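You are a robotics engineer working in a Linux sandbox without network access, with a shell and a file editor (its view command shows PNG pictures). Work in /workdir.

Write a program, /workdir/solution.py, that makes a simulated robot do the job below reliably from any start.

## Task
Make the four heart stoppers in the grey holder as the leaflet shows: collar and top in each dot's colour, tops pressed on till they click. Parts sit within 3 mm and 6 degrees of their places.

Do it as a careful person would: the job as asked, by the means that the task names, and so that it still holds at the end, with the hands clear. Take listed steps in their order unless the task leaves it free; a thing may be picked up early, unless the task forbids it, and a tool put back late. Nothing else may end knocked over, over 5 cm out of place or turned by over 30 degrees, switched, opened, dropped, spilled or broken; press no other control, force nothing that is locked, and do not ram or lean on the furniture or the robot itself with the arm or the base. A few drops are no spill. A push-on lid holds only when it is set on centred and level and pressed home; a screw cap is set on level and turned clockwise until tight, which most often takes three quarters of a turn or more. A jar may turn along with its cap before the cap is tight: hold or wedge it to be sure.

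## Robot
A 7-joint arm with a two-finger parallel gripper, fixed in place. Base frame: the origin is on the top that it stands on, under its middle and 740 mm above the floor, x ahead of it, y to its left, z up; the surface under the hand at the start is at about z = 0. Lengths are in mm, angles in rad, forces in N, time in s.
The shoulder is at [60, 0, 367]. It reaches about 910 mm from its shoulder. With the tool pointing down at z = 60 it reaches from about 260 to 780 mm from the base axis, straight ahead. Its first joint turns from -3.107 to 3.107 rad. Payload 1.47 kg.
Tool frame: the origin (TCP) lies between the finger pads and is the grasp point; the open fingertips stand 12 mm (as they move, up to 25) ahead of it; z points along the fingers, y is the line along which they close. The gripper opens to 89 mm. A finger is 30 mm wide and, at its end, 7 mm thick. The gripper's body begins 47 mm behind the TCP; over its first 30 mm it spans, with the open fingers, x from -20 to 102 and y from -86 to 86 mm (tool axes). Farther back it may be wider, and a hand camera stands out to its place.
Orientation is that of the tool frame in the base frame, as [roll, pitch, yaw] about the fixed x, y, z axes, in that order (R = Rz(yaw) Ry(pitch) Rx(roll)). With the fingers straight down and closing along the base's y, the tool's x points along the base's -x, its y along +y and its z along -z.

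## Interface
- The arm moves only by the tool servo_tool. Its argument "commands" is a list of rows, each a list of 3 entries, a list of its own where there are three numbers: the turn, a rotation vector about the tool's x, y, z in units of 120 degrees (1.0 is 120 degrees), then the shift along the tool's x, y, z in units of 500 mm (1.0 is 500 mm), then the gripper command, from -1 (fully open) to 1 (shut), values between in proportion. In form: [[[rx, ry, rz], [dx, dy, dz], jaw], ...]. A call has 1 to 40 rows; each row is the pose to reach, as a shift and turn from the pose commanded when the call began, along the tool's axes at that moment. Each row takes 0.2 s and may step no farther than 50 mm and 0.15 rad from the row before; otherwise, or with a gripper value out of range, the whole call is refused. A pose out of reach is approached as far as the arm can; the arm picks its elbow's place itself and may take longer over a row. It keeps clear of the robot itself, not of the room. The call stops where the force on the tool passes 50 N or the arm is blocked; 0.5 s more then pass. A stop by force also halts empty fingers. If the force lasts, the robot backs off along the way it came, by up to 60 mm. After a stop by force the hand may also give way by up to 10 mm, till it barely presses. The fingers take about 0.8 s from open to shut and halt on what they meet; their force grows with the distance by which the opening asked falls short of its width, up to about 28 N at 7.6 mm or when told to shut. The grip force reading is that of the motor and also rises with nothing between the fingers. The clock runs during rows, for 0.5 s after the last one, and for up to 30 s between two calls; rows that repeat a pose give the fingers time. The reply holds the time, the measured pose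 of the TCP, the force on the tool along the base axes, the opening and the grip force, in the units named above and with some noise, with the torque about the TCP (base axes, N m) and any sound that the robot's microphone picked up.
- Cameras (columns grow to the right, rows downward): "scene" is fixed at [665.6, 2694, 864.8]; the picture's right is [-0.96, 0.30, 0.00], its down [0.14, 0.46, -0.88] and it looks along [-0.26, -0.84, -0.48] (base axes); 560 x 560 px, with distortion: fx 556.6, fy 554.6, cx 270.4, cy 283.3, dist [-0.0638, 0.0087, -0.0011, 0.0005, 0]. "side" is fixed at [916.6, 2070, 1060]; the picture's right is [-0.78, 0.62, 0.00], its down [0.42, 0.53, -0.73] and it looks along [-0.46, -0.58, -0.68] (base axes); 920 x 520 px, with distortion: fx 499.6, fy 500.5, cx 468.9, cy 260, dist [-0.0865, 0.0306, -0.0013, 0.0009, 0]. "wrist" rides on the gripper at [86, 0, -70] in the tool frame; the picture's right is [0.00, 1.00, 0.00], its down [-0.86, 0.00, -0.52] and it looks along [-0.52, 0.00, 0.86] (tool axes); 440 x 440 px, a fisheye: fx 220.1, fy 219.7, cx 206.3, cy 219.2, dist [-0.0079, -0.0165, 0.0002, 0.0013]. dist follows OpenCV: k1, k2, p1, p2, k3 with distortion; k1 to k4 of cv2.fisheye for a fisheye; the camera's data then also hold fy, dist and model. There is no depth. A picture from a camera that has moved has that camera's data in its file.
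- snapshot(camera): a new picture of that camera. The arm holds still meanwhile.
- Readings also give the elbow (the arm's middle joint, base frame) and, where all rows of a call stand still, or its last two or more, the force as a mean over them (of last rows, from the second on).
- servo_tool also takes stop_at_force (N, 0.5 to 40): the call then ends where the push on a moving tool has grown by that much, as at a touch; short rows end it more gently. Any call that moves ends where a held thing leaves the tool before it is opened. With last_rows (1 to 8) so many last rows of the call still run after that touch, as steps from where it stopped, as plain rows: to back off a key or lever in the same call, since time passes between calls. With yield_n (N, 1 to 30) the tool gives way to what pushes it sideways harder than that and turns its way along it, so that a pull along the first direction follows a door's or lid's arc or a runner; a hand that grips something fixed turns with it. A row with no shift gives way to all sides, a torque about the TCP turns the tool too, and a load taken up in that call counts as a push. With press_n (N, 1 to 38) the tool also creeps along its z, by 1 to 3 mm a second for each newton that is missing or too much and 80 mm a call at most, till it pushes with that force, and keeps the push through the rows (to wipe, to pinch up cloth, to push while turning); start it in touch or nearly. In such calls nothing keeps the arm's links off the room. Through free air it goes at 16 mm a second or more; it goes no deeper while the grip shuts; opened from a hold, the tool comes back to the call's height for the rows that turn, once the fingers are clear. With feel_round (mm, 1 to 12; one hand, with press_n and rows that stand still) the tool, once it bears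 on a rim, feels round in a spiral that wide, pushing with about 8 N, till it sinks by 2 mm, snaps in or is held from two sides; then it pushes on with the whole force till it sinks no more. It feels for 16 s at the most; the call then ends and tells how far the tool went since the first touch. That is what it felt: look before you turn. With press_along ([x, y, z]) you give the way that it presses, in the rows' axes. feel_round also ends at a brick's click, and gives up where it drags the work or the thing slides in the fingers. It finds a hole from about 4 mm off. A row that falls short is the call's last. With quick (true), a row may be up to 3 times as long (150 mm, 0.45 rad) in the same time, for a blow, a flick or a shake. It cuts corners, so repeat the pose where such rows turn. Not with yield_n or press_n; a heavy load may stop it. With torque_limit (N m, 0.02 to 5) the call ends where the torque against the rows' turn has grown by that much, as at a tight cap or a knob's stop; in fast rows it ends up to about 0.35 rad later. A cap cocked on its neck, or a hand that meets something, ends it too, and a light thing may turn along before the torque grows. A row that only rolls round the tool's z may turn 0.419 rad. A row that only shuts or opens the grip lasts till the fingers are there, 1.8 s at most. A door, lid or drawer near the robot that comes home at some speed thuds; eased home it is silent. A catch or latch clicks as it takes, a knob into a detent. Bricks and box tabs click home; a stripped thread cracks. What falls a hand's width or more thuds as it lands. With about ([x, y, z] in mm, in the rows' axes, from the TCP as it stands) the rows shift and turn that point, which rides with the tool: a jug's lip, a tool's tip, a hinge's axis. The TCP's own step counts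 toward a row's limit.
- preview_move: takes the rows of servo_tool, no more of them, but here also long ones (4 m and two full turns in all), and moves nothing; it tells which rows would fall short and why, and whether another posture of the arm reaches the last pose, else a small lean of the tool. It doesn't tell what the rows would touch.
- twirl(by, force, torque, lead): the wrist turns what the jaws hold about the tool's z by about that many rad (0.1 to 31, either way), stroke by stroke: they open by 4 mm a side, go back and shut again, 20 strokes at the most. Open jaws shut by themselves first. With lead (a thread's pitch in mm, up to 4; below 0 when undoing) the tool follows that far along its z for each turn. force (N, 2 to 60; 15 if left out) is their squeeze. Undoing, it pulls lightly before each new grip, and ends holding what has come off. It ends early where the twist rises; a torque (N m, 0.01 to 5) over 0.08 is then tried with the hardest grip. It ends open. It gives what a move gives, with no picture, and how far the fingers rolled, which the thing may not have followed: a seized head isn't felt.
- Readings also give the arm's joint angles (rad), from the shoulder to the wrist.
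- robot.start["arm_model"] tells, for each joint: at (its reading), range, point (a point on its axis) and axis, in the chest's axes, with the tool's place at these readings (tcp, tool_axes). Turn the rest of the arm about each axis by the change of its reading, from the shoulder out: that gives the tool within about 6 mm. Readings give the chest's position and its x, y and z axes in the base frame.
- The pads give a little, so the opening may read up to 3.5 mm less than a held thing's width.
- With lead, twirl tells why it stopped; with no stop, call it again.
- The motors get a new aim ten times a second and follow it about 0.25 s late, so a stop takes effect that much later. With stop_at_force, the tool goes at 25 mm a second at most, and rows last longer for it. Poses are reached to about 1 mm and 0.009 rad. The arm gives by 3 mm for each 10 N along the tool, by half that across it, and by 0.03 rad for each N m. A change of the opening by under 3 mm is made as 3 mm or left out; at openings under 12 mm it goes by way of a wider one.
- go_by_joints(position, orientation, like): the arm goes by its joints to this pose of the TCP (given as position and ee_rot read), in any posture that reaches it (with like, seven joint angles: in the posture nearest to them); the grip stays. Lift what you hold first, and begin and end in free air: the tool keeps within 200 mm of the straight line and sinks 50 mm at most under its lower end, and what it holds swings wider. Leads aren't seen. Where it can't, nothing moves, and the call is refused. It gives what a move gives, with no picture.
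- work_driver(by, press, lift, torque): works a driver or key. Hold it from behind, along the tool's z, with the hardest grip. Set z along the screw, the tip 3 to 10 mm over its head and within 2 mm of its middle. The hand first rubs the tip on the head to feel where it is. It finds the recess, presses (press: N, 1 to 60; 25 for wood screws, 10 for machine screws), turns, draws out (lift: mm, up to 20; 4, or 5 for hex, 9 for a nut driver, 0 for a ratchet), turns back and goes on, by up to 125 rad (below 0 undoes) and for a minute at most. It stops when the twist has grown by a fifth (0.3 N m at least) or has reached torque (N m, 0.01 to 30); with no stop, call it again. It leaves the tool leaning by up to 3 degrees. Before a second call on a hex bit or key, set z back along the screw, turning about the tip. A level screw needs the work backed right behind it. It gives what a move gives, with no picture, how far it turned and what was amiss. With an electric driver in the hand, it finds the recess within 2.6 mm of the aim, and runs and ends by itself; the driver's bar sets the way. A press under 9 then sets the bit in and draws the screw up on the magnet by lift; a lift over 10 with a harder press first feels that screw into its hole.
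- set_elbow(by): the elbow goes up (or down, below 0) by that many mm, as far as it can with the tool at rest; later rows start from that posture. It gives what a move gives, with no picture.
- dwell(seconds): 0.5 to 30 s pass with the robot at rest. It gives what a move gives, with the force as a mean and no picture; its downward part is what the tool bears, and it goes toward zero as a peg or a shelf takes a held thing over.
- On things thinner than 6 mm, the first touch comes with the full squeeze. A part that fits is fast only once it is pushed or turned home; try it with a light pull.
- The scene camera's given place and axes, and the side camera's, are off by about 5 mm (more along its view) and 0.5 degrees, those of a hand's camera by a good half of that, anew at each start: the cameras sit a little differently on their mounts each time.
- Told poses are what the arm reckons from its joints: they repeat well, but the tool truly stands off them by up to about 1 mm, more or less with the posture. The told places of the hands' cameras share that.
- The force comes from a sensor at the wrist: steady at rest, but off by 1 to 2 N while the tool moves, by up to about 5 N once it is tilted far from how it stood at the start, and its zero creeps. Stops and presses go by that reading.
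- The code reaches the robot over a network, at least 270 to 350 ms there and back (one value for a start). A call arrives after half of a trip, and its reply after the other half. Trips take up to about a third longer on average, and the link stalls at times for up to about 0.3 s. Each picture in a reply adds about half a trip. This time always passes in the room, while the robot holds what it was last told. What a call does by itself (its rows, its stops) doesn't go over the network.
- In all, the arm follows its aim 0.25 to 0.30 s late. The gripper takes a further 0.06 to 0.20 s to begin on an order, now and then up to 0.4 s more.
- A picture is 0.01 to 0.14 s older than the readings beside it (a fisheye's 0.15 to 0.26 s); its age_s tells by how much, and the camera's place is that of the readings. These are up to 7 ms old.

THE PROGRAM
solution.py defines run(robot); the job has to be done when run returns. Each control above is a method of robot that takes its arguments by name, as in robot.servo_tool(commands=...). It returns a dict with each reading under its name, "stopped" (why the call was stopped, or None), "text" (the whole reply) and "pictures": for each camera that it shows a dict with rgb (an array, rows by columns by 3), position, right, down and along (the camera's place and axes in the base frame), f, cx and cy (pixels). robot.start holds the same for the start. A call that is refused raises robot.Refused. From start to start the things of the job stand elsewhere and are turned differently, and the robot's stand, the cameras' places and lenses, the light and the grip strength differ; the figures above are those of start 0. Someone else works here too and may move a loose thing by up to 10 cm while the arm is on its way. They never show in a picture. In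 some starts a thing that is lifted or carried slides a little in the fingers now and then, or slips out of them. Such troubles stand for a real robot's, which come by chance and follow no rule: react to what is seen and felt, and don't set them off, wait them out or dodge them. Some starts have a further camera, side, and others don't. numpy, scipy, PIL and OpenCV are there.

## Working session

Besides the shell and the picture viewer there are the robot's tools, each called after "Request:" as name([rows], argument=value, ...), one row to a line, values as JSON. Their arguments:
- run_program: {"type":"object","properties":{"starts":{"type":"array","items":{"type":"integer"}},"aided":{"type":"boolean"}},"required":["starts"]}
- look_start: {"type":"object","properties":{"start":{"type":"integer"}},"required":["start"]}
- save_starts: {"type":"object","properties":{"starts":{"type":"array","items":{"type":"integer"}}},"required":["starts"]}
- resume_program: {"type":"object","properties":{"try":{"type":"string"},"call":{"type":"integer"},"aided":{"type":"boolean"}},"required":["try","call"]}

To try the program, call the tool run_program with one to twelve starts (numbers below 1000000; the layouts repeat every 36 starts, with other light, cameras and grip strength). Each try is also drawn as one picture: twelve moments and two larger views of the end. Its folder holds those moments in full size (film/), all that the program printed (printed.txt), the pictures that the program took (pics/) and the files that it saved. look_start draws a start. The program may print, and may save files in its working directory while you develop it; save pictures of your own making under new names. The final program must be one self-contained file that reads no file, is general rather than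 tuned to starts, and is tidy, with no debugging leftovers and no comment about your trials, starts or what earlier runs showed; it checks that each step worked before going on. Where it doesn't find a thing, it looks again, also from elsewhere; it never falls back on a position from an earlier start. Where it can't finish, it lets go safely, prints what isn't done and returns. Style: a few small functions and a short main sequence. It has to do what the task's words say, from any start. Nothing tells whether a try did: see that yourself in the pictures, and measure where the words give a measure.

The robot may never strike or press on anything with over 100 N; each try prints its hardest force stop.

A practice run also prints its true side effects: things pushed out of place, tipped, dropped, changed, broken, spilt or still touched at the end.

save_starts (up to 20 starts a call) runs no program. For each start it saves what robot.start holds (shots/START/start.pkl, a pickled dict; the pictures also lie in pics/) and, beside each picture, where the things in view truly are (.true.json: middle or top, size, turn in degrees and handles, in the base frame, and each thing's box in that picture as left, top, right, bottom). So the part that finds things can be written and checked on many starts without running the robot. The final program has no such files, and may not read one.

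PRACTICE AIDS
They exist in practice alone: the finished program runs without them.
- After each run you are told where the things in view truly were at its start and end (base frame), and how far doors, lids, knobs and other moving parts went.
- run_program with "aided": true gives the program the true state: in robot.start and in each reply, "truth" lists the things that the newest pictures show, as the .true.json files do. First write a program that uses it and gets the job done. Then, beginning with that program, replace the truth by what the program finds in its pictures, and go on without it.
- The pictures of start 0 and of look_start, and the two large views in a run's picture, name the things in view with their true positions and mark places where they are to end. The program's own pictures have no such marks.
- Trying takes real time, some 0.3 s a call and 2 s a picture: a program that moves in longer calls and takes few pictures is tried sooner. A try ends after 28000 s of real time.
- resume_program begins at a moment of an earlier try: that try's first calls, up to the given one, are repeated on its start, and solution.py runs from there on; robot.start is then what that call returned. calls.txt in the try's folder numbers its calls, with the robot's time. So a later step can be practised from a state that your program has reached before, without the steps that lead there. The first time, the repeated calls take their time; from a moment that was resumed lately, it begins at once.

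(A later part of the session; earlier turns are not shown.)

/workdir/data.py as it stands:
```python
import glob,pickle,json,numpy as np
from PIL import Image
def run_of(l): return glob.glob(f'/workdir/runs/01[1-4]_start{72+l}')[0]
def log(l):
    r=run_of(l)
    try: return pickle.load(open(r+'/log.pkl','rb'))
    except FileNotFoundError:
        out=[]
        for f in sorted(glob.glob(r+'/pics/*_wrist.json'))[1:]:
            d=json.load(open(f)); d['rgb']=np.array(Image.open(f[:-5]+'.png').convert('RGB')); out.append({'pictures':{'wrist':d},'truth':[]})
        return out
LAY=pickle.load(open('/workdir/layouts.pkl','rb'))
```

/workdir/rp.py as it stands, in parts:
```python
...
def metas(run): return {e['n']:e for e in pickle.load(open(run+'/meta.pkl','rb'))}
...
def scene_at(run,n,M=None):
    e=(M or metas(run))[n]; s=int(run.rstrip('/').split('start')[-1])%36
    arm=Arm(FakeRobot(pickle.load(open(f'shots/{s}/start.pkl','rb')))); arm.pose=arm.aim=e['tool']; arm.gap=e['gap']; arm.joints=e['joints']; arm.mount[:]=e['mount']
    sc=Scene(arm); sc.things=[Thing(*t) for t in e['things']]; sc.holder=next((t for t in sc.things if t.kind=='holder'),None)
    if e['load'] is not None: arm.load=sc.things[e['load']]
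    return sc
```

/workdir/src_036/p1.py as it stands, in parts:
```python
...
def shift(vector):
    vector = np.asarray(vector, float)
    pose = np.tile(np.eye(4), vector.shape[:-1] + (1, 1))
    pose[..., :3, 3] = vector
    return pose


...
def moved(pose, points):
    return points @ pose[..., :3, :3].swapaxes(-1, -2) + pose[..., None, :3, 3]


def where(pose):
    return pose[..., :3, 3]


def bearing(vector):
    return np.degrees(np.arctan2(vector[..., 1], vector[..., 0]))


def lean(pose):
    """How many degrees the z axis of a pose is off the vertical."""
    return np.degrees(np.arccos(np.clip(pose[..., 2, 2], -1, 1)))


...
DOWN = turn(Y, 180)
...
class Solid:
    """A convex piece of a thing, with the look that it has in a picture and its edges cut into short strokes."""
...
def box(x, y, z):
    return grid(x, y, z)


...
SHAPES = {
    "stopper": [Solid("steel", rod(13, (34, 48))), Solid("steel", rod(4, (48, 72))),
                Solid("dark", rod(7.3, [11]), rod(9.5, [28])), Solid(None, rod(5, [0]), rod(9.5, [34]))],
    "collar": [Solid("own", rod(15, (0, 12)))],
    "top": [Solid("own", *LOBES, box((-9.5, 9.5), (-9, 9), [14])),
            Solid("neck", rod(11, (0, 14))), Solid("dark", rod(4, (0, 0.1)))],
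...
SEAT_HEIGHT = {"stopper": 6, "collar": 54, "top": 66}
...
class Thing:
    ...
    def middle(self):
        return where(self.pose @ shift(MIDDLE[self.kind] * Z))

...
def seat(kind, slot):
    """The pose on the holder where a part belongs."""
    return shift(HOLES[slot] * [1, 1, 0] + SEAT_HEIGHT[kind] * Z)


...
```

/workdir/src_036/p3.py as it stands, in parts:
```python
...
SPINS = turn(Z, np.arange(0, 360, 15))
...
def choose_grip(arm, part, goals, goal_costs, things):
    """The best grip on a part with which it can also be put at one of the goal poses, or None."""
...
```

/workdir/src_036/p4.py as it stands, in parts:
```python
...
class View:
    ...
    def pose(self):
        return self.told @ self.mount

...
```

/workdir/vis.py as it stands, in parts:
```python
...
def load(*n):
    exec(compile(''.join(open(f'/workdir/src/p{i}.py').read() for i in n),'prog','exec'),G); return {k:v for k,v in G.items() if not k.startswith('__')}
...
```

```bash
cd /workdir && ls && grep -B40 "Not done" v/m0.txt v/m1.txt | tail -80; grep -n "219" src/p*.py
```

```text
__pycache__
build.sh
c1.py
c2.py
c3.py
cam.py
data.py
dev.py
e1.py
e2.py
e3.py
e4.py
ed1.py
ed2.py
ed3.py
ed4.py
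edlib.py
exp_base.py
exp_kin.py
lay.py
layouts.pkl
lg.py
mock.py
mont.py
par.sh
pics
pth.py
refs.py
rp.py
runs
shots
slide.py
solution.py
src
src_020
src_023
src_028
src_032
src_036
start0
t1.py
t10.py
t11.py
t12.py
t13.py
t14.py
t15.py
t16.py
t17.py
t2.py
t20.py
t21.py
t22.py
t3.py
t30.py
t31.py
t32.py
t33.py
t34.py
t4.py
t40.py
t41.py
t42.py
t43.py
t44.py
t45.py
t5.py
t50.py
t51.py
t52.py
t53.py
t54.py
t55.py
t56.py
t6.py
t60.py
t61.py
t62.py
t63.py
t64.py
t65.py
t66.py
t67.py
t68.py
t69.py
t7.py
t70.py
t71.py
t72.py
t73.py
t74.py
t75.py
t76.py
t8.py
t9.py
tplan.py
tr.py
v
vis.py
world.py
v/m1.txt-   picks 16 calls 281 t 46 [[-157, -324], [91, -306], [-21, -281], [22, -373]]
v/m1.txt-layout 21
v/m1.txt-   pick stopper [495. 590.  41.] cost 9.7 w8/26 tilt 50
v/m1.txt-   pick teal top [288.  10.  10.] cost 10.6 w49/67 tilt 30
v/m1.txt-All four heart stoppers are made.
v/m1.txt-   picks 17 calls 296 t 60 [[-181, -91], [-249, -346], [75, -64], [339, -36], [-154, -380]]
v/m1.txt-layout 23
v/m1.txt-   pick yellow top [685. 422.  10.] cost 10.4 w49/67 tilt 20
v/m1.txt-All four heart stoppers are made.
v/m1.txt-   picks 17 calls 294 t 50 [[146, -358], [18, -358], [-366, -38], [-70, -70], [50, -70]]
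v/m1.txt-layout 25
v/m1.txt-   UNREACHABLE [461.4  27.  279.6]
v/m1.txt-   UNREACHABLE [461.4  27.  279.6]
v/m1.txt-   pick red top [ 165. -190.   10.] cost 11.9 w49/67 tilt 40
v/m1.txt-All four heart stoppers are made.
v/m1.txt-   picks 17 calls 298 t 50 [[-182, -373], [-267, -333], [-154, -355], [-64, -355], [-290, -220]]
v/m1.txt-layout 27
v/m1.txt-   UNREACHABLE [460.7  41.6 321.5]
v/m1.txt-   pick red top [ 326. -130.   10.] cost 10.3 w48/66 tilt 13
v/m1.txt-All four heart stoppers are made.
v/m1.txt-   picks 16 calls 285 t 44 [[-274, -376], [-138, -374], [-253, -308], [-164, -216]]
v/m1.txt-layout 29
v/m1.txt-   pick red top [315. -96.  10.] cost 10.6 w49/67 tilt 20
v/m1.txt-   pick teal top [369. -17.  10.] cost 11.3 w48/66 tilt 3
v/m1.txt-All four heart stoppers are made.
v/m1.txt-   picks 18 calls 301 t 60 [[-180, -238], [-262, -319], [-358, -255], [-180, -369], [-198, -255], [-326, -159]]
v/m1.txt-layout 31
v/m1.txt-   pick purple top [841. 237.  26.] cost 13.3 w48/66 tilt 47
v/m1.txt-   pick yellow top [756. 431.  10.] cost 16.3 w54/72 tilt 39
v/m1.txt-Setback: none of the parts needed next can be found and gripped
v/m1.txt-Setback: none of the parts needed next can be found and gripped
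v/m1.txt-Setback: none of the parts needed next can be found and gripped
v/m1.txt-Setback: none of the parts needed next can be found and gripped
v/m1.txt-Setback: none of the parts needed next can be found and gripped
v/m1.txt-Setback: none of the parts needed next can be found and gripped
v/m1.txt-Setback: none of the parts needed next can be found and gripped
v/m1.txt-Setback: none of the parts needed next can be found and gripped
v/m1.txt-Setback: none of the parts needed next can be found and gripped
v/m1.txt-Setback: none of the parts needed next can be found and gripped
v/m1.txt-Setback: none of the parts needed next can be found and gripped
v/m1.txt:Not done: collar at hole 3, top at hole 1, top at hole 2, top at hole 3, top at hole 4
src/p1.py:127:                Solid(None, box((-219, 219), (-4, 190), [0]), box((-219, 219), (146, 190), [270])),
```

```bash
cd /workdir && wc -l src/p*.py && cat src/p1.py && cat mock.py
```

```text
  191 src/p1.py
   80 src/p2.py
  142 src/p3.py
  234 src/p4.py
  177 src/p5.py
  122 src/p6.py
  232 src/p7.py
  283 src/p8.py
 1461 total
"""Makes the four heart stoppers in the grey holder: stoppers, then collars, then tops.

Lengths are in mm, poses are 4 x 4 matrices in the base frame, and most functions take whole arrays of them.
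"""
import itertools
from contextlib import suppress
from dataclasses import dataclass, replace

import cv2
import numpy as np
from numpy.linalg import inv, norm
from scipy import ndimage
from scipy.optimize import least_squares
from scipy.spatial import ConvexHull
from scipy.spatial.transform import Rotation

X, Y, Z = np.eye(3)
COLOURS = ("red", "yellow", "teal", "purple")
DICE = np.random.default_rng(0)


class Setback(Exception):
    """A step did not work; it may be tried again."""


class NoWay(Setback):
    """The arm has not set out, because it can't get past what is in between."""


# ---------------------------------------------------------------- poses

def shift(vector):
    vector = np.asarray(vector, float)
    pose = np.tile(np.eye(4), vector.shape[:-1] + (1, 1))
    pose[..., :3, 3] = vector
    return pose


def turn(vector, degrees=1.0):
    """The turn about a unit vector by so many degrees, or by a rotation vector given in degrees."""
    vector = np.multiply.outer(np.radians(degrees), vector)
    pose = shift(0 * vector)
    pose[..., :3, :3] = Rotation.from_rotvec(vector.reshape(-1, 3)).as_matrix().reshape(vector.shape + (3,))
    return pose


def moved(pose, points):
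    return points @ pose[..., :3, :3].swapaxes(-1, -2) + pose[..., None, :3, 3]


def where(pose):
    return pose[..., :3, 3]


def bearing(vector):
    return np.degrees(np.arctan2(vector[..., 1], vector[..., 0]))


def lean(pose):
    """How many degrees the z axis of a pose is off the vertical."""
    return np.degrees(np.arccos(np.clip(pose[..., 2, 2], -1, 1)))


def grid(*axes):
    return np.array(list(itertools.product(*axes)), float)


DOWN = turn(Y, 180)


# ---------------------------------------------------------------- shapes of things

WAYS = np.array([way / norm(way) for way in grid(*[range(-2, 3)] * 3) if abs(way).max() == 2])


class Solid:
    """A convex piece of a thing, with the look that it has in a picture and its edges cut into short strokes."""

    def __init__(self, look, *points):
        self.look, self.points = look, np.vstack(points)
        self.reach = (self.points @ WAYS.T).max(0)
        self.low, self.high = self.points.min(0), self.points.max(0)
        hull, strokes, sides = ConvexHull(self.points), [], []
        self.planes, length = hull.equations, max(6, norm(self.high - self.low) / 25)
        for face, corner in itertools.product(range(len(self.planes)), range(3)):
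            planes = self.planes[[face, hull.neighbors[face, corner]]]
            start, end = self.points[np.sort(np.delete(hull.simplices[face], corner))]
            if np.cross(planes[0, :3], planes[1, :3]) @ (end - start) > 1e-6:
                cuts = np.linspace(start, end, int(norm(end - start) / length) + 2)
                strokes += zip(cuts, cuts[1:])
                sides += [planes] * (len(cuts) - 1)
        self.strokes, self.sides = np.array(strokes), np.array(sides)
        self.sharp = (self.sides[:, 0, :3] * self.sides[:, 1, :3]).sum(1) < 0.5


def box(x, y, z):
    return grid(x, y, z)


def rod(radius, z, x=0, y=0):
    circle = radius * turn(Z, np.arange(0, 360, 18))[:, :3, 0]
    return np.vstack([circle + [x, y, level] for level in z])


HOLES = grid([-93, -31, 31, 93], [6], [40])
DOTS = grid([-93, -31, 31, 93], [-23], [40])
LOBES = [moved(turn(X, 90), rod(14.5, (-9, 9), x, 34.5)) for x in (-9.5, 9.5)]
# The arm also keeps out of the wall behind the leaflet, and of the leaflets and kits of the work places beside it.
WALL = Solid(None, box((-2000, 2000), (195, 500), (0, 1500)))
NEIGHBOURS = [*[Solid(None, box(x, (0, 190), [0]), box(x, (130, 190), [270])) for x in ((-2000, -520), (520, 2000))],
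              Solid(None, box((-2000, -600), (-340, 0), (0, 50))), Solid(None, box((640, 2000), (-380, 0), (0, 130)))]
SHAPES = {
    "stopper": [Solid("steel", rod(13, (34, 48))), Solid("steel", rod(4, (48, 72))),
                Solid("dark", rod(7.3, [11]), rod(9.5, [28])), Solid(None, rod(5, [0]), rod(9.5, [34]))],
    "collar": [Solid("own", rod(15, (0, 12)))],
    "top": [Solid("own", *LOBES, box((-9.5, 9.5), (-9, 9), [14])),
            Solid("neck", rod(11, (0, 14))), Solid("dark", rod(4, (0, 0.1)))],
    "holder": [Solid("plain", box((-126, 126), (-37, 37), (0, 40))),
               Solid("grey", box((-126, 126), (-37, 37), (39.9, 40))),
               *[Solid("dark", rod(10, (39.9, 40), x, y)) for x, y, _ in HOLES],
               *[Solid("any", rod(7.5, (39.9, 40), x, y)) for x, y, _ in DOTS]],
    "block": [Solid("wood", box((-50, 50), (-54, 54), (0, 38))),
              *[Solid("dark", rod(10.5, (37.9, 38), x, y)) for x, y in grid((-29, 29), (-32, 32))]],
    "board": [Solid("wood", box((-64, 64), (-70, 70), (0, 16))),
              *[Solid(None, rod(3.5, (16, 27), x, y)) for x, y in grid((-41, 41), (-46, 46))]],
    "leaflet": [Solid("grey", box((-210, 210), (0, 1), [0]), box((-210, 210), (150, 152), [265])),
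                Solid(None, box((-219, 219), (-4, 190), [0]), box((-219, 219), (146, 190), [270])),
                WALL, *NEIGHBOURS],
    "clutter": [Solid(None, rod(50, (0, 45)))],
    "stand": [Solid("plain", box((-135, 137), (-127, 212), (70, 100))), Solid("plain", rod(100, (0, 70), 0, 40)),
              Solid("plain", rod(68, (100, 430), 60)), Solid(None, rod(70, (100, 1200), -100, 172))],
}
MIDDLE = dict.fromkeys(SHAPES, 0) | {"stopper": 41, "collar": 6, "top": 24.5, "holder": 20, "block": 19, "board": 8}
SEAT_HEIGHT = {"stopper": 6, "collar": 54, "top": 66}


@dataclass(eq=False)
class Thing:
    """Its pose is that of the middle of its underside, with z up as it stands when in use."""
    kind: str
    colour: str
    pose: np.ndarray
    slot: int = None
    sureness: float = 0
    shown: float = 0

    def __str__(self):
        return f"{self.colour} {self.kind}" if self.colour else self.kind

    @property
    def middle(self):
        return where(self.pose @ shift(MIDDLE[self.kind] * Z))

    @property
    def balls(self):
        """Points all over it."""
        return as_balls(moved(self.pose, np.vstack([solid.points[::3] for solid in SHAPES[self.kind]])))

    @property
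    def upright(self):
        return bool(lean(self.pose) < 30)


def seat(kind, slot):
    """The pose on the holder where a part belongs."""
    return shift(HOLES[slot] * [1, 1, 0] + SEAT_HEIGHT[kind] * Z)


def clearance(balls, things, enough=30):
    """The least gap between the things and each set of balls (x, y, z, radius)."""
    flat = balls.reshape(-1, 4).T.copy()
    gaps = np.full(flat.shape[1], float(enough))
    for thing in things:
        solids = SHAPES[thing.kind]
        corners = moved(thing.pose, np.vstack([solid.points for solid in solids]))[..., None]
        outside = np.maximum(corners.min(0) - flat[:3], flat[:3] - corners.max(0)).max(0)
        close = np.flatnonzero(outside < flat[3] + enough)
        local = thing.pose[:3, :3].T @ (flat[:3, close] - thing.pose[:3, 3:])
        for solid in solids:
            near = np.maximum(solid.low[:, None] - local, local - solid.high[:, None]).max(0) < flat[3, close] + enough
            found = (WAYS @ local[:, near] - solid.reach[:, None]).max(0) - flat[3, close[near]]
            gaps[close[near]] = np.minimum(gaps[close[near]], found)
    return gaps.reshape(balls.shape[:-1]).min(-1)


def as_balls(centres, radii=0):
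    return np.concatenate([centres, np.broadcast_to(radii, centres.shape[:-1])[..., None]], -1)


def moved_balls(pose, balls):
    return as_balls(moved(pose, balls[:, :3]), balls[:, 3])
# offline flow test: mock.py [-e] layouts   (-e injects slips and moves); no vision, crude contacts
import pickle,sys,time,traceback,numpy as np
from data import LAY
from world import things_from
src=''.join(open(f'/workdir/src/p{i}.py').read() for i in range(1,9)); exec(compile(src,'solution.py','exec'))
np.set_printoptions(precision=1,suppress=True,linewidth=200)
EV='-e' in sys.argv; VERB='-v' in sys.argv
def world(l):
    ts=list(LAY[l])
    if l==0: ts.append(dict(name='stopper leaflet',centre=[799,56,133],yaw=-134,tilt=0))
    if l in(8,31): ts.append(dict(name='stopper leaflet',centre=[547,585,133] if l==31 else [573,592,133],yaw=0,tilt=0))
    th=things_from(ts,globals()); H=[t for t in th if t.kind=='holder'][0]; B=([t for t in th if t.kind=='block']+[H])[0]
    for t in th:
        if t.kind=='stopper' and not t.upright:
            c=where(t.pose@shift(36*Z)); t.pose=shift(c)@turn(Z,bearing(c-B.middle))@turn(Y,77)@shift(-36*Z)
    return th,H
class Robot:
    class Refused(Exception): pass
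    def __init__(s,l):
        s.start=pickle.load(open(f'/workdir/shots/{l}/start.pkl','rb')); s.K=Kinematics(s.start); s.q=np.array(s.start['joint angles']); s.T=s.K.forward(s.q[None])[0][0]
        s.th,s.H=world(l); s.gap=89; s.held=None; s.rng=np.random.default_rng(l); s.n=0; s.picks=0; s.down=set(); s.rests=[]
    def reply(s,stopped=None,text=''):
        s.n+=1
        if s.held: s.held.pose=s.T@s.rel
        return {'position':where(s.T),'ee_rot':Rotation.from_matrix(s.T[:3,:3]).as_euler('xyz'),'joint angles':s.q,'finger_gap':s.gap,'stopped':stopped,'text':text}
    def floor(s,p):
        for k in range(4):
            z=s.H.pose@seat(p.kind,k)
            if norm((where(z)-where(p.pose))[:2])<2: return z[2,3]-p.pose[2,3]
        return -p.balls[:,2].min()
    def go_by_joints(s,position,orientation,like):
        s.T=shift(position); s.T[:3,:3]=Rotation.from_euler('xyz',orientation).as_matrix(); s.q=np.array(like)
        if EV and s.held and s.rng.random()<0.05:
            p=s.held; s.held=None; s.gap=0; c=s.took.copy(); p.pose=shift([*s.rng.uniform(-9,9,2),0])@c; print('   slip',p); return s.reply('left')
        if EV and s.rng.random()<0.01:
            p=s.rng.choice([t for t in s.th if t is not s.held and t.kind in('holder','stopper','collar') and t.pose[2,3]<1]); d=shift([*s.rng.uniform(-15,15,2),0]); print('   moved',p)
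            for t in s.th:
                if t is p or p is s.H and t is not s.held and abs(moved(inv(p.pose),t.middle[None])[0]/[130,30,1e3]).max()<1 and t.kind in SEAT_HEIGHT and t.pose[2,3]>3: t.new=d@t.pose
            for t in s.th: t.pose=t.__dict__.pop('new',t.pose)
        return s.reply()
    def servo_tool(s,commands,stop_at_force=None):
        assert 1<=len(commands)<=40; T0=s.T; last=np.eye(4); stop=None; text=''
        for r,d,j in commands:
            step=shift(np.array(d)*500)@turn(np.array(r)*120); assert norm(where(step)-where(last))<=50 and -1<=j<=1; last=step; was=s.T; s.T=T0@step
            want=(1-j)*44.5
            if s.held:
                s.held.pose=s.T@s.rel; f=s.floor(s.held)
                if want>s.gap+3: s.held.pose=shift(f*Z)@s.held.pose; s.held=None
                elif f>0.2 and s.T[2,3]<was[2,3]:
                    s.T=shift(f*Z)@s.T; stop='touch'; text='heard: snap' if (stop_at_force or 0)>20 and s.rng.random()<.7 else ''; break
            elif want<s.gap:
                tip=where(s.T@shift(15*Z)); p=min([t for t in s.th if t.kind in SEAT_HEIGHT],key=lambda t:norm(t.middle-tip))
                if norm(p.middle-tip)<32 and want==0:
                    y=moved(inv(s.T),p.balls[:,:3])[:,1]; s.gap=s.width; s.held=p; s.rel=inv(s.T)@p.pose; s.took=p.pose; s.picks+=1
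            elif s.gap==0 and stop_at_force and stop_at_force>=30 and s.T[2,3]<139: s.T=was; stop='touch'; break
            if not s.held: s.gap=want
        q,ok=s.K.inverse(s.T[None],s.q[None]); s.q=q[0]
        if not ok[0]: print('   UNREACHABLE',where(s.T))
        return s.reply(stop,text)
class V:
    def __init__(s,a): s.pose=a.pose@shift(CAMERA); s.centre=np.zeros(2); s.focal=np.ones(2)
    def pixels(s,p): return np.zeros((len(p),2))
Arm.look=lambda a:V(a)
def fit(g,views,things,span,axes=None):
    t=min([t for t in R.th if t.kind==g.kind and t.colour==g.colour],key=lambda t:norm(t.middle-g.middle))
    return replace(g,pose=t.pose,sureness=1,shown=500) if norm(t.middle-g.middle)<max(span[:3])+4 else replace(g,sureness=0,shown=500)
def finder(g,views,things,allowed):
    if g.pose[2,3]: return []
    return [replace(g,pose=t.pose,sureness=1) for t in R.th if t.kind==g.kind and t.colour==g.colour and not any(o.kind==t.kind and norm(o.middle-t.middle)<5 for o in things)]
for k in FINDERS: FINDERS[k]=finder
find_tops=finder; telling=lambda v,t,c:v[-c:]; calibrate=lambda *a:0; dot_colours=lambda *a:COLOURS
def map_table(s):
    P=TABLE[::8,::8].reshape(-1,3); L=s.loose('leaflet')[0]; loc=moved(inv(L.pose),P)
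    ok=(abs(norm(P-SHOULDER,axis=1)-455)<165)&(loc[:,1]>-530)&(loc[:,0]>-440)&(loc[:,0]<545); s.spots=P[ok]; s.inland=np.minimum(loc[:,1]+590,600-loc[:,0])[ok]
Scene.map_table=map_table
_pick=pick
def pick(s,p,g):
    R.width=g.width
    if VERB or g.cost>9: print('   pick',p,p.middle,f'cost {g.cost:.1f} w{g.width}/{g.opening} tilt {lean(p.pose@g.hold@DOWN):.0f}',flush=True)
    _pick(s,p,g)
_sd=set_down
def set_down(s,g):
    R.rests.append(moved(inv(s.loose('leaflet')[0].pose),where(g)[None])[0,:2].astype(int).tolist()); _sd(s,g)
_route=Arm.route
def route(a,j,th):
    try:
        t=time.time(); r=_route(a,j,th)
        if VERB and len(r)>3 or len(r)>5: print('   route',a.load,where(a.model.forward(r)[0]).round().astype(int).tolist(),f'{time.time()-t:.1f}')
        return r
    except Setback:
        E=np.array([a.joints,j]); print('   no route',a.load,E.round(2).tolist(),where(a.model.forward(E)[0]).round().tolist(),a.gaps(E,th),flush=True); raise
Arm.route=route
for l in [int(a) for a in sys.argv[1:] if a[0]!='-']:
    R=Robot(l); t0=time.time(); print('layout',l,flush=True)
    try: run(R)
    except Exception: traceback.print_exc(limit=-3)
    print('   picks',R.picks,'calls',R.n,'t',round(time.time()-t0),R.rests,flush=True)
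```

```bash
cd /workdir && python -c "
from data import LAY
for t in LAY[31]: print(t['name'], t['centre'], t.get('yaw'), t.get('tilt'))
"; ls shots/31 shots/31/pics; ls runs | tail -50; cat src/p3.py
```

```text
drilled block [335.0, 393.0, 19.0] 0.0 0
tall poured block [25.0, 227.0, 21.0] 100.0 0
medium poured block [28.0, 324.0, 16.0] -20.0 0
red collar [471.0, 250.0, 6.0] 32.0 0
yellow collar [542.0, 287.0, 6.0] 178.0 0
teal collar [308.0, 590.0, 6.0] -174.0 0
purple collar [442.0, 429.0, 6.0] -139.0 0
stopper holder [429.0, 149.0, 20.0] 13.0 0
steel stopper [217.0, 444.0, 36.0] -148.0 0
steel stopper [370.0, 268.0, 36.0] 21.0 0
steel stopper [198.0, 294.0, 36.0] 41.0 0
steel stopper [672.0, 234.0, 36.0] -131.0 0
red heart top [559.0, 381.0, 10.0] 179.0 93
yellow heart top [756.0, 431.0, 10.0] 75.0 93
teal heart top [627.0, 313.0, 10.0] 64.0 93
purple heart top [841.0, 237.0, 26.0] 147.0 93
shots/31:
pics
start.pkl

shots/31/pics:
000_scene.json
000_scene.png
000_scene.true.json
000_side.json
000_side.png
000_side.true.json
000_wrist.json
000_wrist.png
000_wrist.true.json
026_start122
026_start125
026_start126
027_start125
028_start127
028_start128
028_start130
028_start131
028_start132
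028_start133
029_start134
029_start135
029_start136
029_start138
029_start140
029_start141
030_start120
030_start142
030_start143
030_start150
030_start157
030_start172
031_start145
031_start151
031_start152
031_start165
031_start173
031_start175
032_start184
032_start194
032_start201
032_start204
032_start210
032_start212
033_start221
033_start226
033_start231
033_start237
033_start244
033_start250
034_start237
035_start13
035_start21
035_start35
036_start223
036_start229
036_start235
036_start246
036_start248
036_start251


# ---------------------------------------------------------------- choosing grips and ways

SPINS = turn(Z, np.arange(0, 360, 15))
FLIPS = turn(Z, np.array([0, 180]))
HOVER = 95
# Where a lying round part can be taken: place along its axis, roll about it, depth of the fingers, width and cost.
ACROSS = {"collar": [(6, 0, 15, 30, 0)],
          "stopper": [(41, 0, 13, 26, 0), (15, 0, 8, 19, 6), *[(67, roll, 10, 8, 6) for roll in range(-40, 41, 20)]]}


def tool_in_grip(tilt, low, width):
    """The tool's pose for jaws that close along y on a line rising from the origin, their lowest corner at z = low."""
    side = 1 if tilt >= 0 else -1
    corner = [side * max(15 - abs(tilt) / 3, -10), 0, low]
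    return shift(corner) @ DOWN @ turn(Y, tilt) @ shift([15 * side, 0, -fingertip(width)])


def grips(part):
    """The ways to hold a part: tool poses in its frame, its widths there, costs, and the turns that leave it alike."""
    if part.kind == "top" and abs(part.pose[2, 1]) < 0.5 and lean(part.pose) < 110:
        lines = [(shift(19 * Z), 18, 0), *[(shift([x, 0, 25]), 18, 4) for x in (-13, 13)]]
        lines, spins = lines + [(shift(22 * Z) @ turn(Z, 90), 48, 3)], FLIPS
    elif part.upright:
        lines = [(shift(33.5 * Z), 26, 0), (shift(49 * Z), 8, 4)] if part.kind == "stopper" else [(np.eye(4), 30, 0)]
        spins = SPINS
    elif part.kind == "top":
        flat = turn(X, -90 * np.sign(part.pose[2, 1])) @ shift(-9 * Z)
        lines = [(shift(z * Z) @ turn(Y, 90), 48, abs(z - 34.5) / 10) for z in (29.5, 34.5, 39.5)]
        lines += [(shift(24.5 * Z), 49, 0)]
        lines += [(shift([3 * side, 0, 23.5]) @ turn(Y, 31 * side), 54, 4) for side in (-1, 1)]
        lines, spins = [(line @ flat @ flip, width, cost) for line, width, cost in lines for flip in FLIPS], FLIPS[:1]
    else:
        flat, spins = turn(Z, bearing(part.pose[2, :2])) @ turn(Y, 90), FLIPS[:1]
        lines = [(shift(place * Z) @ flat @ turn(X, roll) @ shift(-depth * Z) @ flip, width, cost)
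                 for place, roll, depth, width, cost in ACROSS[part.kind] for flip in FLIPS]
    lows = (1.5, 5) if part.kind != "collar" else (1.5, 3)
    found = [(line @ tool_in_grip(tilt, low, width), width, cost + (low - 1.5) / 8)
             for line, width, cost in lines for tilt in range(-70, 71, 10) for low in lows]
    found = [(hold, width, cost) for hold, width, cost in found
             if clearance(moved_balls(part.pose @ hold, finger_balls(width + 6)), [part]) > 2]
    return *map(np.array, zip(*found)), spins


def way_back(poses, rise):
    """The poses drawn back from a grip: 15 mm straight up, then on along the tool, but steeply."""
    back = -poses[..., :3, 2] * [1, 1, 0]
    back = back / np.maximum(1, norm(back, axis=-1, keepdims=True) / 0.6) + Z
    return shift(min(rise, 15) * Z + max(rise - 15, 0) * back) @ poses


def straight_up(poses, rise):
    return shift(rise * Z) @ poses


def crowding(gap):
    return np.where(gap > 0, 6 * np.exp(-np.maximum(gap, 0) / 4), np.inf)


def postures(arm, poses, above, things):
    """The best posture for each pose that leads on to the one above it: its cost, and its joint angles up there."""
    model, count = arm.model, len(poses)
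    seeds = np.vstack([model.seed(poses, roll) for roll in (0, -1.6, 1.6)])
    joints, reached = model.inverse(np.tile(poses, (3, 1, 1)), seeds)
    upper, reached_above = model.inverse(np.tile(above, (3, 1, 1)), joints, steps=10)
    balls = model.balls(joints)
    gap = np.minimum(clearance(balls, things), (balls[..., 2] - balls[..., 3]).min(1))
    slack = np.minimum(np.minimum(joints, upper) - model.low, model.high - np.maximum(joints, upper)).min(1)
    awkward = 2 * np.exp(-np.array([slack / 0.12, joints[:, 3] / 0.4, abs(joints[:, 5]) / 0.2])).sum(0)
    twisted = 6 * joints[:, 2] ** 2 + abs(joints[:, 4]) / 8 + (joints[:, 5] < 0)
    cost = crowding(gap) + awkward + twisted + abs(upper - joints).max(1) ** 2 + abs(upper - arm.joints).max(1) / 10
    cost += sum(8 * np.exp(-(norm(upper - failed, axis=1) / 0.4) ** 2) for failed in arm.failures)
    best = np.where(reached & reached_above & (abs(joints[:, 2]) < 0.7), cost, np.inf).reshape(3, count)
    pick = best.argmin(0) * count + np.arange(count)
    return best.min(0), upper[pick]


def rate(arm, poses, gap, things, way, cargo=None):
    """How hard it is to come to tool poses along a way and go back with any cargo: costs, and joint angles up there."""
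    balls = np.vstack([finger_balls(gap), HAND])
    cost, joints = lean(poses @ DOWN) / 30, np.zeros((len(poses), 7))
    cost[moved_balls(poses, balls).dot([0, 0, 1, -1]).min(1) < 0.5] = np.inf
    least = np.full(len(poses), np.inf)
    for rise, spare in ((0, 5), (6, 0), (18, 0), (40, 0), (65, 0), (HOVER, 0)):
        live = np.isfinite(cost)
        raised = way(poses[live], rise)
        gaps = clearance(moved_balls(raised, balls), things)
        if cargo and rise > 15:
            gaps = np.minimum(gaps, clearance(moved_balls(raised @ inv(poses[live]), cargo.balls), things) + 4)
        least[live] = np.minimum(least[live], gaps + spare)
        cost[np.flatnonzero(live)[gaps < 0]] = np.inf
    cost += crowding(least)
    live = np.isfinite(cost)
    if live.any():
        extra, joints[live] = postures(arm, poses[live], way(poses[live], HOVER), things)
        cost[live] += extra
    return cost, joints


@dataclass
class Grip:
    """A way to take a part: the tool's pose in the part's frame, the posture above it, and how the part then lay."""
    cost: float
    hold: np.ndarray
    width: float
    opening: float
    joints: np.ndarray
    taken: np.ndarray


def choose_grip(arm, part, goals, goal_costs, things):
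    """The best grip on a part with which it can also be put at one of the goal poses, or None."""
    holds, widths, costs, spins = grips(part)
    others = [thing for thing in things if thing is not part]
    found = []
    for width, (play, extra) in itertools.product(np.unique(widths), [(18, 0), (10, 1)]):
        styles = np.flatnonzero(widths == width)
        poses = (part.pose @ spins[:, None] @ holds[styles]).reshape(-1, 4, 4)
        cost, joints = rate(arm, poses, width + play, others, way_back, part)
        for column, style in enumerate(styles):
            best = cost[column::len(styles)].argmin()
            index = best * len(styles) + column
            total, hold = cost[index] + costs[style] + extra, spins[best] @ holds[style]
            found.append((style, Grip(total, hold, width, width + play, joints[index], part.pose)))
    best, placing = None, {}
    for style, grip in sorted(found, key=lambda entry: entry[1].cost):
        if not grip.cost < (best.cost if best else np.inf):
            break
        if style not in placing:
            placing[style] = choose_goal(arm, holds[style], grip.width, goals, goal_costs, others)[0]
        grip.cost += placing[style]
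        if grip.cost < (best.cost if best else np.inf):
            best = grip
    return best


def choose_goal(arm, hold, width, goals, goal_costs, things):
    """The best of the goal poses for a part held so: its cost, its number, and the joint angles above it."""
    cost, joints = rate(arm, goals @ hold, width + 10, things, straight_up)
    best = (cost + goal_costs).argmin()
    return cost[best] + goal_costs[best], best, joints[best]
```

```bash
cd /workdir && export OMP_NUM_THREADS=1 OPENBLAS_NUM_THREADS=1; ls runs | grep -E "start(31|67|103|139|175|211|247)$"; cat rp.py; python - <<'E'
import pickle,glob,numpy as np
import json
for f in glob.glob('shots/*/pics/*.true.json'):
    s=int(f.split('/')[1])
    if s%36==31:
        d=json.load(open(f))
        d=d if isinstance(d,list) else d.get('things',d)
        for t in d:
            if 'leaf' in t['name']: print(f,t)
E
```

```text
014_start103
023_start31
024_start31
031_start175
# replay helper: scene at picture n of a run
import pickle,glob,json,numpy as np
from PIL import Image
import vis
globals().update(vis.load(1,2,3,4,5,6,7,8))
class FakeRobot:
    def __init__(s,start): s.start=start
def pics(run): return sorted(glob.glob(run+'/pics/*_wrist.png'),key=lambda f:int(f.split('/')[-1].split('_')[0]))
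def picture(run,n):
    f=pics(run)[n]; p=json.load(open(f[:-4]+'.json')); p=p.get('camera',p); p['rgb']=np.array(Image.open(f).convert('RGB')); return p
def metas(run): return {e['n']:e for e in pickle.load(open(run+'/meta.pkl','rb'))}
def view_at(run,n,M=None,mount=None):
    e=(M or metas(run))[n]; p=picture(run,n); v=View(p,e['tool'],e['gap'],e['mount'] if mount is None else mount); v.rgb=p['rgb']; return v
def scene_at(run,n,M=None):
    e=(M or metas(run))[n]; s=int(run.rstrip('/').split('start')[-1])%36
    arm=Arm(FakeRobot(pickle.load(open(f'shots/{s}/start.pkl','rb')))); arm.pose=arm.aim=e['tool']; arm.gap=e['gap']; arm.joints=e['joints']; arm.mount[:]=e['mount']
    sc=Scene(arm); sc.things=[Thing(*t) for t in e['things']]; sc.holder=next((t for t in sc.things if t.kind=='holder'),None)
    if e['load'] is not None: arm.load=sc.things[e['load']]
    return sc
```

View /workdir/shots/31/pics/000_side.png

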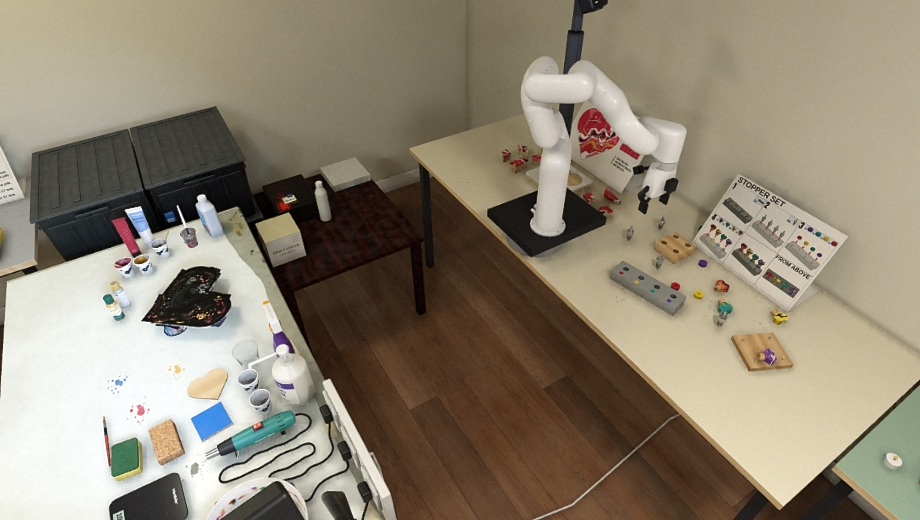

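```bash
cd /workdir && export OMP_NUM_THREADS=1 OPENBLAS_NUM_THREADS=1; cat > t77.py <<'E'
import sys
from rp import *
np.set_printoptions(precision=1,suppress=True,linewidth=200)
for run in ['runs/031_start175','runs/024_start31']:
    M=metas(run); n=sorted(M)[len(M)//4]
    sc=scene_at(run,n,M)
    L=[t for t in sc.things if t.kind=='leaflet'][0]
    print(run,n,where(L.pose),bearing(L.pose[:3,0]))
    for t in sc.things:
        if t.kind in SEAT_HEIGHT and t.slot is None:
            loc=moved(inv(L.pose),t.middle[None])[0]
            if loc[1]>-80: print('  ',t,t.middle,loc)
    c=[t for t in sc.things if t.kind=='collar' and t.colour=='teal']
    if not c: continue
    c=c[0]
    for w in (213,215,217,219):
        SHAPES['leaflet'][1]=Solid(None, box((-w, w), (-4, 190), [0]), box((-w, w), (146, 190), [270]))
        for dx in (-3,0,3):
            p=replace(c,pose=shift([dx,0,0])@c.pose); th=[t for t in sc.things if t is not c]+[p]
            goals=sc.holder.pose@seat('collar',2)@SPINS
            g=choose_grip(sc.arm,p,goals,np.zeros(len(goals)),th)
            print('   w',w,'dx',dx,None if g is None else (round(g.cost,1),g.opening,round(float(lean(p.pose@g.hold@DOWN)))))
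E
python t77.py; python - <<'E'
from data import LAY
import numpy as np
for l in range(36):
    ts=LAY[l]; L=[t for t in ts if 'leaflet' in t['name']]
    if not L: continue
    L=L[0]; a=np.radians(L['yaw']); R=np.array([[np.cos(a),-np.sin(a)],[np.sin(a),np.cos(a)]])
    for t in ts:
        if t is L: continue
        loc=R.T@(np.array(t['centre'][:2])-L['centre'][:2])
        if loc[1]>-125 and abs(loc[0])<275: print(l,t['name'],loc.round())
E
```

```text
runs/031_start175 44 [549.8 486.4   0. ] 0.11908708086091023
   teal collar [307.8 590.7   6. ] [-241.8  104.9    6. ]
   purple collar [442.5 429.8   6. ] [-107.4  -56.3    6. ]
   yellow top [754.7 432.1  10.2] [204.8 -54.7  10.2]
   w 213 dx -3 (np.float64(2.4), np.int64(48), 10)
   w 213 dx 0 (np.float64(2.8), np.int64(48), 20)
   w 213 dx 3 (np.float64(3.5), np.int64(48), 20)
   w 215 dx -3 (np.float64(2.7), np.int64(48), 20)
   w 215 dx 0 (np.float64(3.2), np.int64(48), 20)
   w 215 dx 3 (np.float64(4.2), np.int64(48), 20)
   w 217 dx -3 (np.float64(3.0), np.int64(48), 20)
   w 217 dx 0 (np.float64(3.8), np.int64(48), 20)
   w 217 dx 3 (np.float64(5.5), np.int64(48), 20)
   w 219 dx -3 (np.float64(3.5), np.int64(48), 20)
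   w 219 dx 0 (np.float64(4.8), np.int64(48), 20)
   w 219 dx 3 (np.float64(7.6), np.int64(48), 20)
runs/024_start31 33 [549.8 487.3   0. ] 0.19093697959924494
   teal collar [308.  590.9   6. ] [-241.5  104.4    6. ]
   purple collar [442.8 430.1   6. ] [-107.2  -56.9    6. ]
   yellow top [755.6 432.9  10.2] [205.7 -55.1  10.2]
   stopper [217.2 444.6  41. ] [-332.7  -41.6   41. ]
   w 213 dx -3 (np.float64(2.4), np.int64(48), 10)
   w 213 dx 0 (np.float64(2.8), np.int64(48), 20)
   w 213 dx 3 (np.float64(3.5), np.int64(48), 20)
   w 215 dx -3 (np.float64(2.7), np.int64(48), 20)
   w 215 dx 0 (np.float64(3.2), np.int64(48), 20)
   w 215 dx 3 (np.float64(4.4), np.int64(48), 20)
   w 217 dx -3 (np.float64(3.0), np.int64(48), 20)
   w 217 dx 0 (np.float64(3.9), np.int64(48), 20)
   w 217 dx 3 (np.float64(5.8), np.int64(48), 20)
   w 219 dx -3 (np.float64(3.5), np.int64(48), 20)
   w 219 dx 0 (np.float64(5.0), np.int64(48), 20)
   w 219 dx 3 (np.float64(8.1), np.int64(48), 20)
1 steel stopper [-268.  -20.]
4 steel stopper [-250.  -70.]
5 steel stopper [-266.  -91.]
13 steel stopper [-239.  -75.]
15 steel stopper [-255.  -52.]
21 steel stopper [-257.  -32.]
30 steel stopper [-243. -104.]
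```

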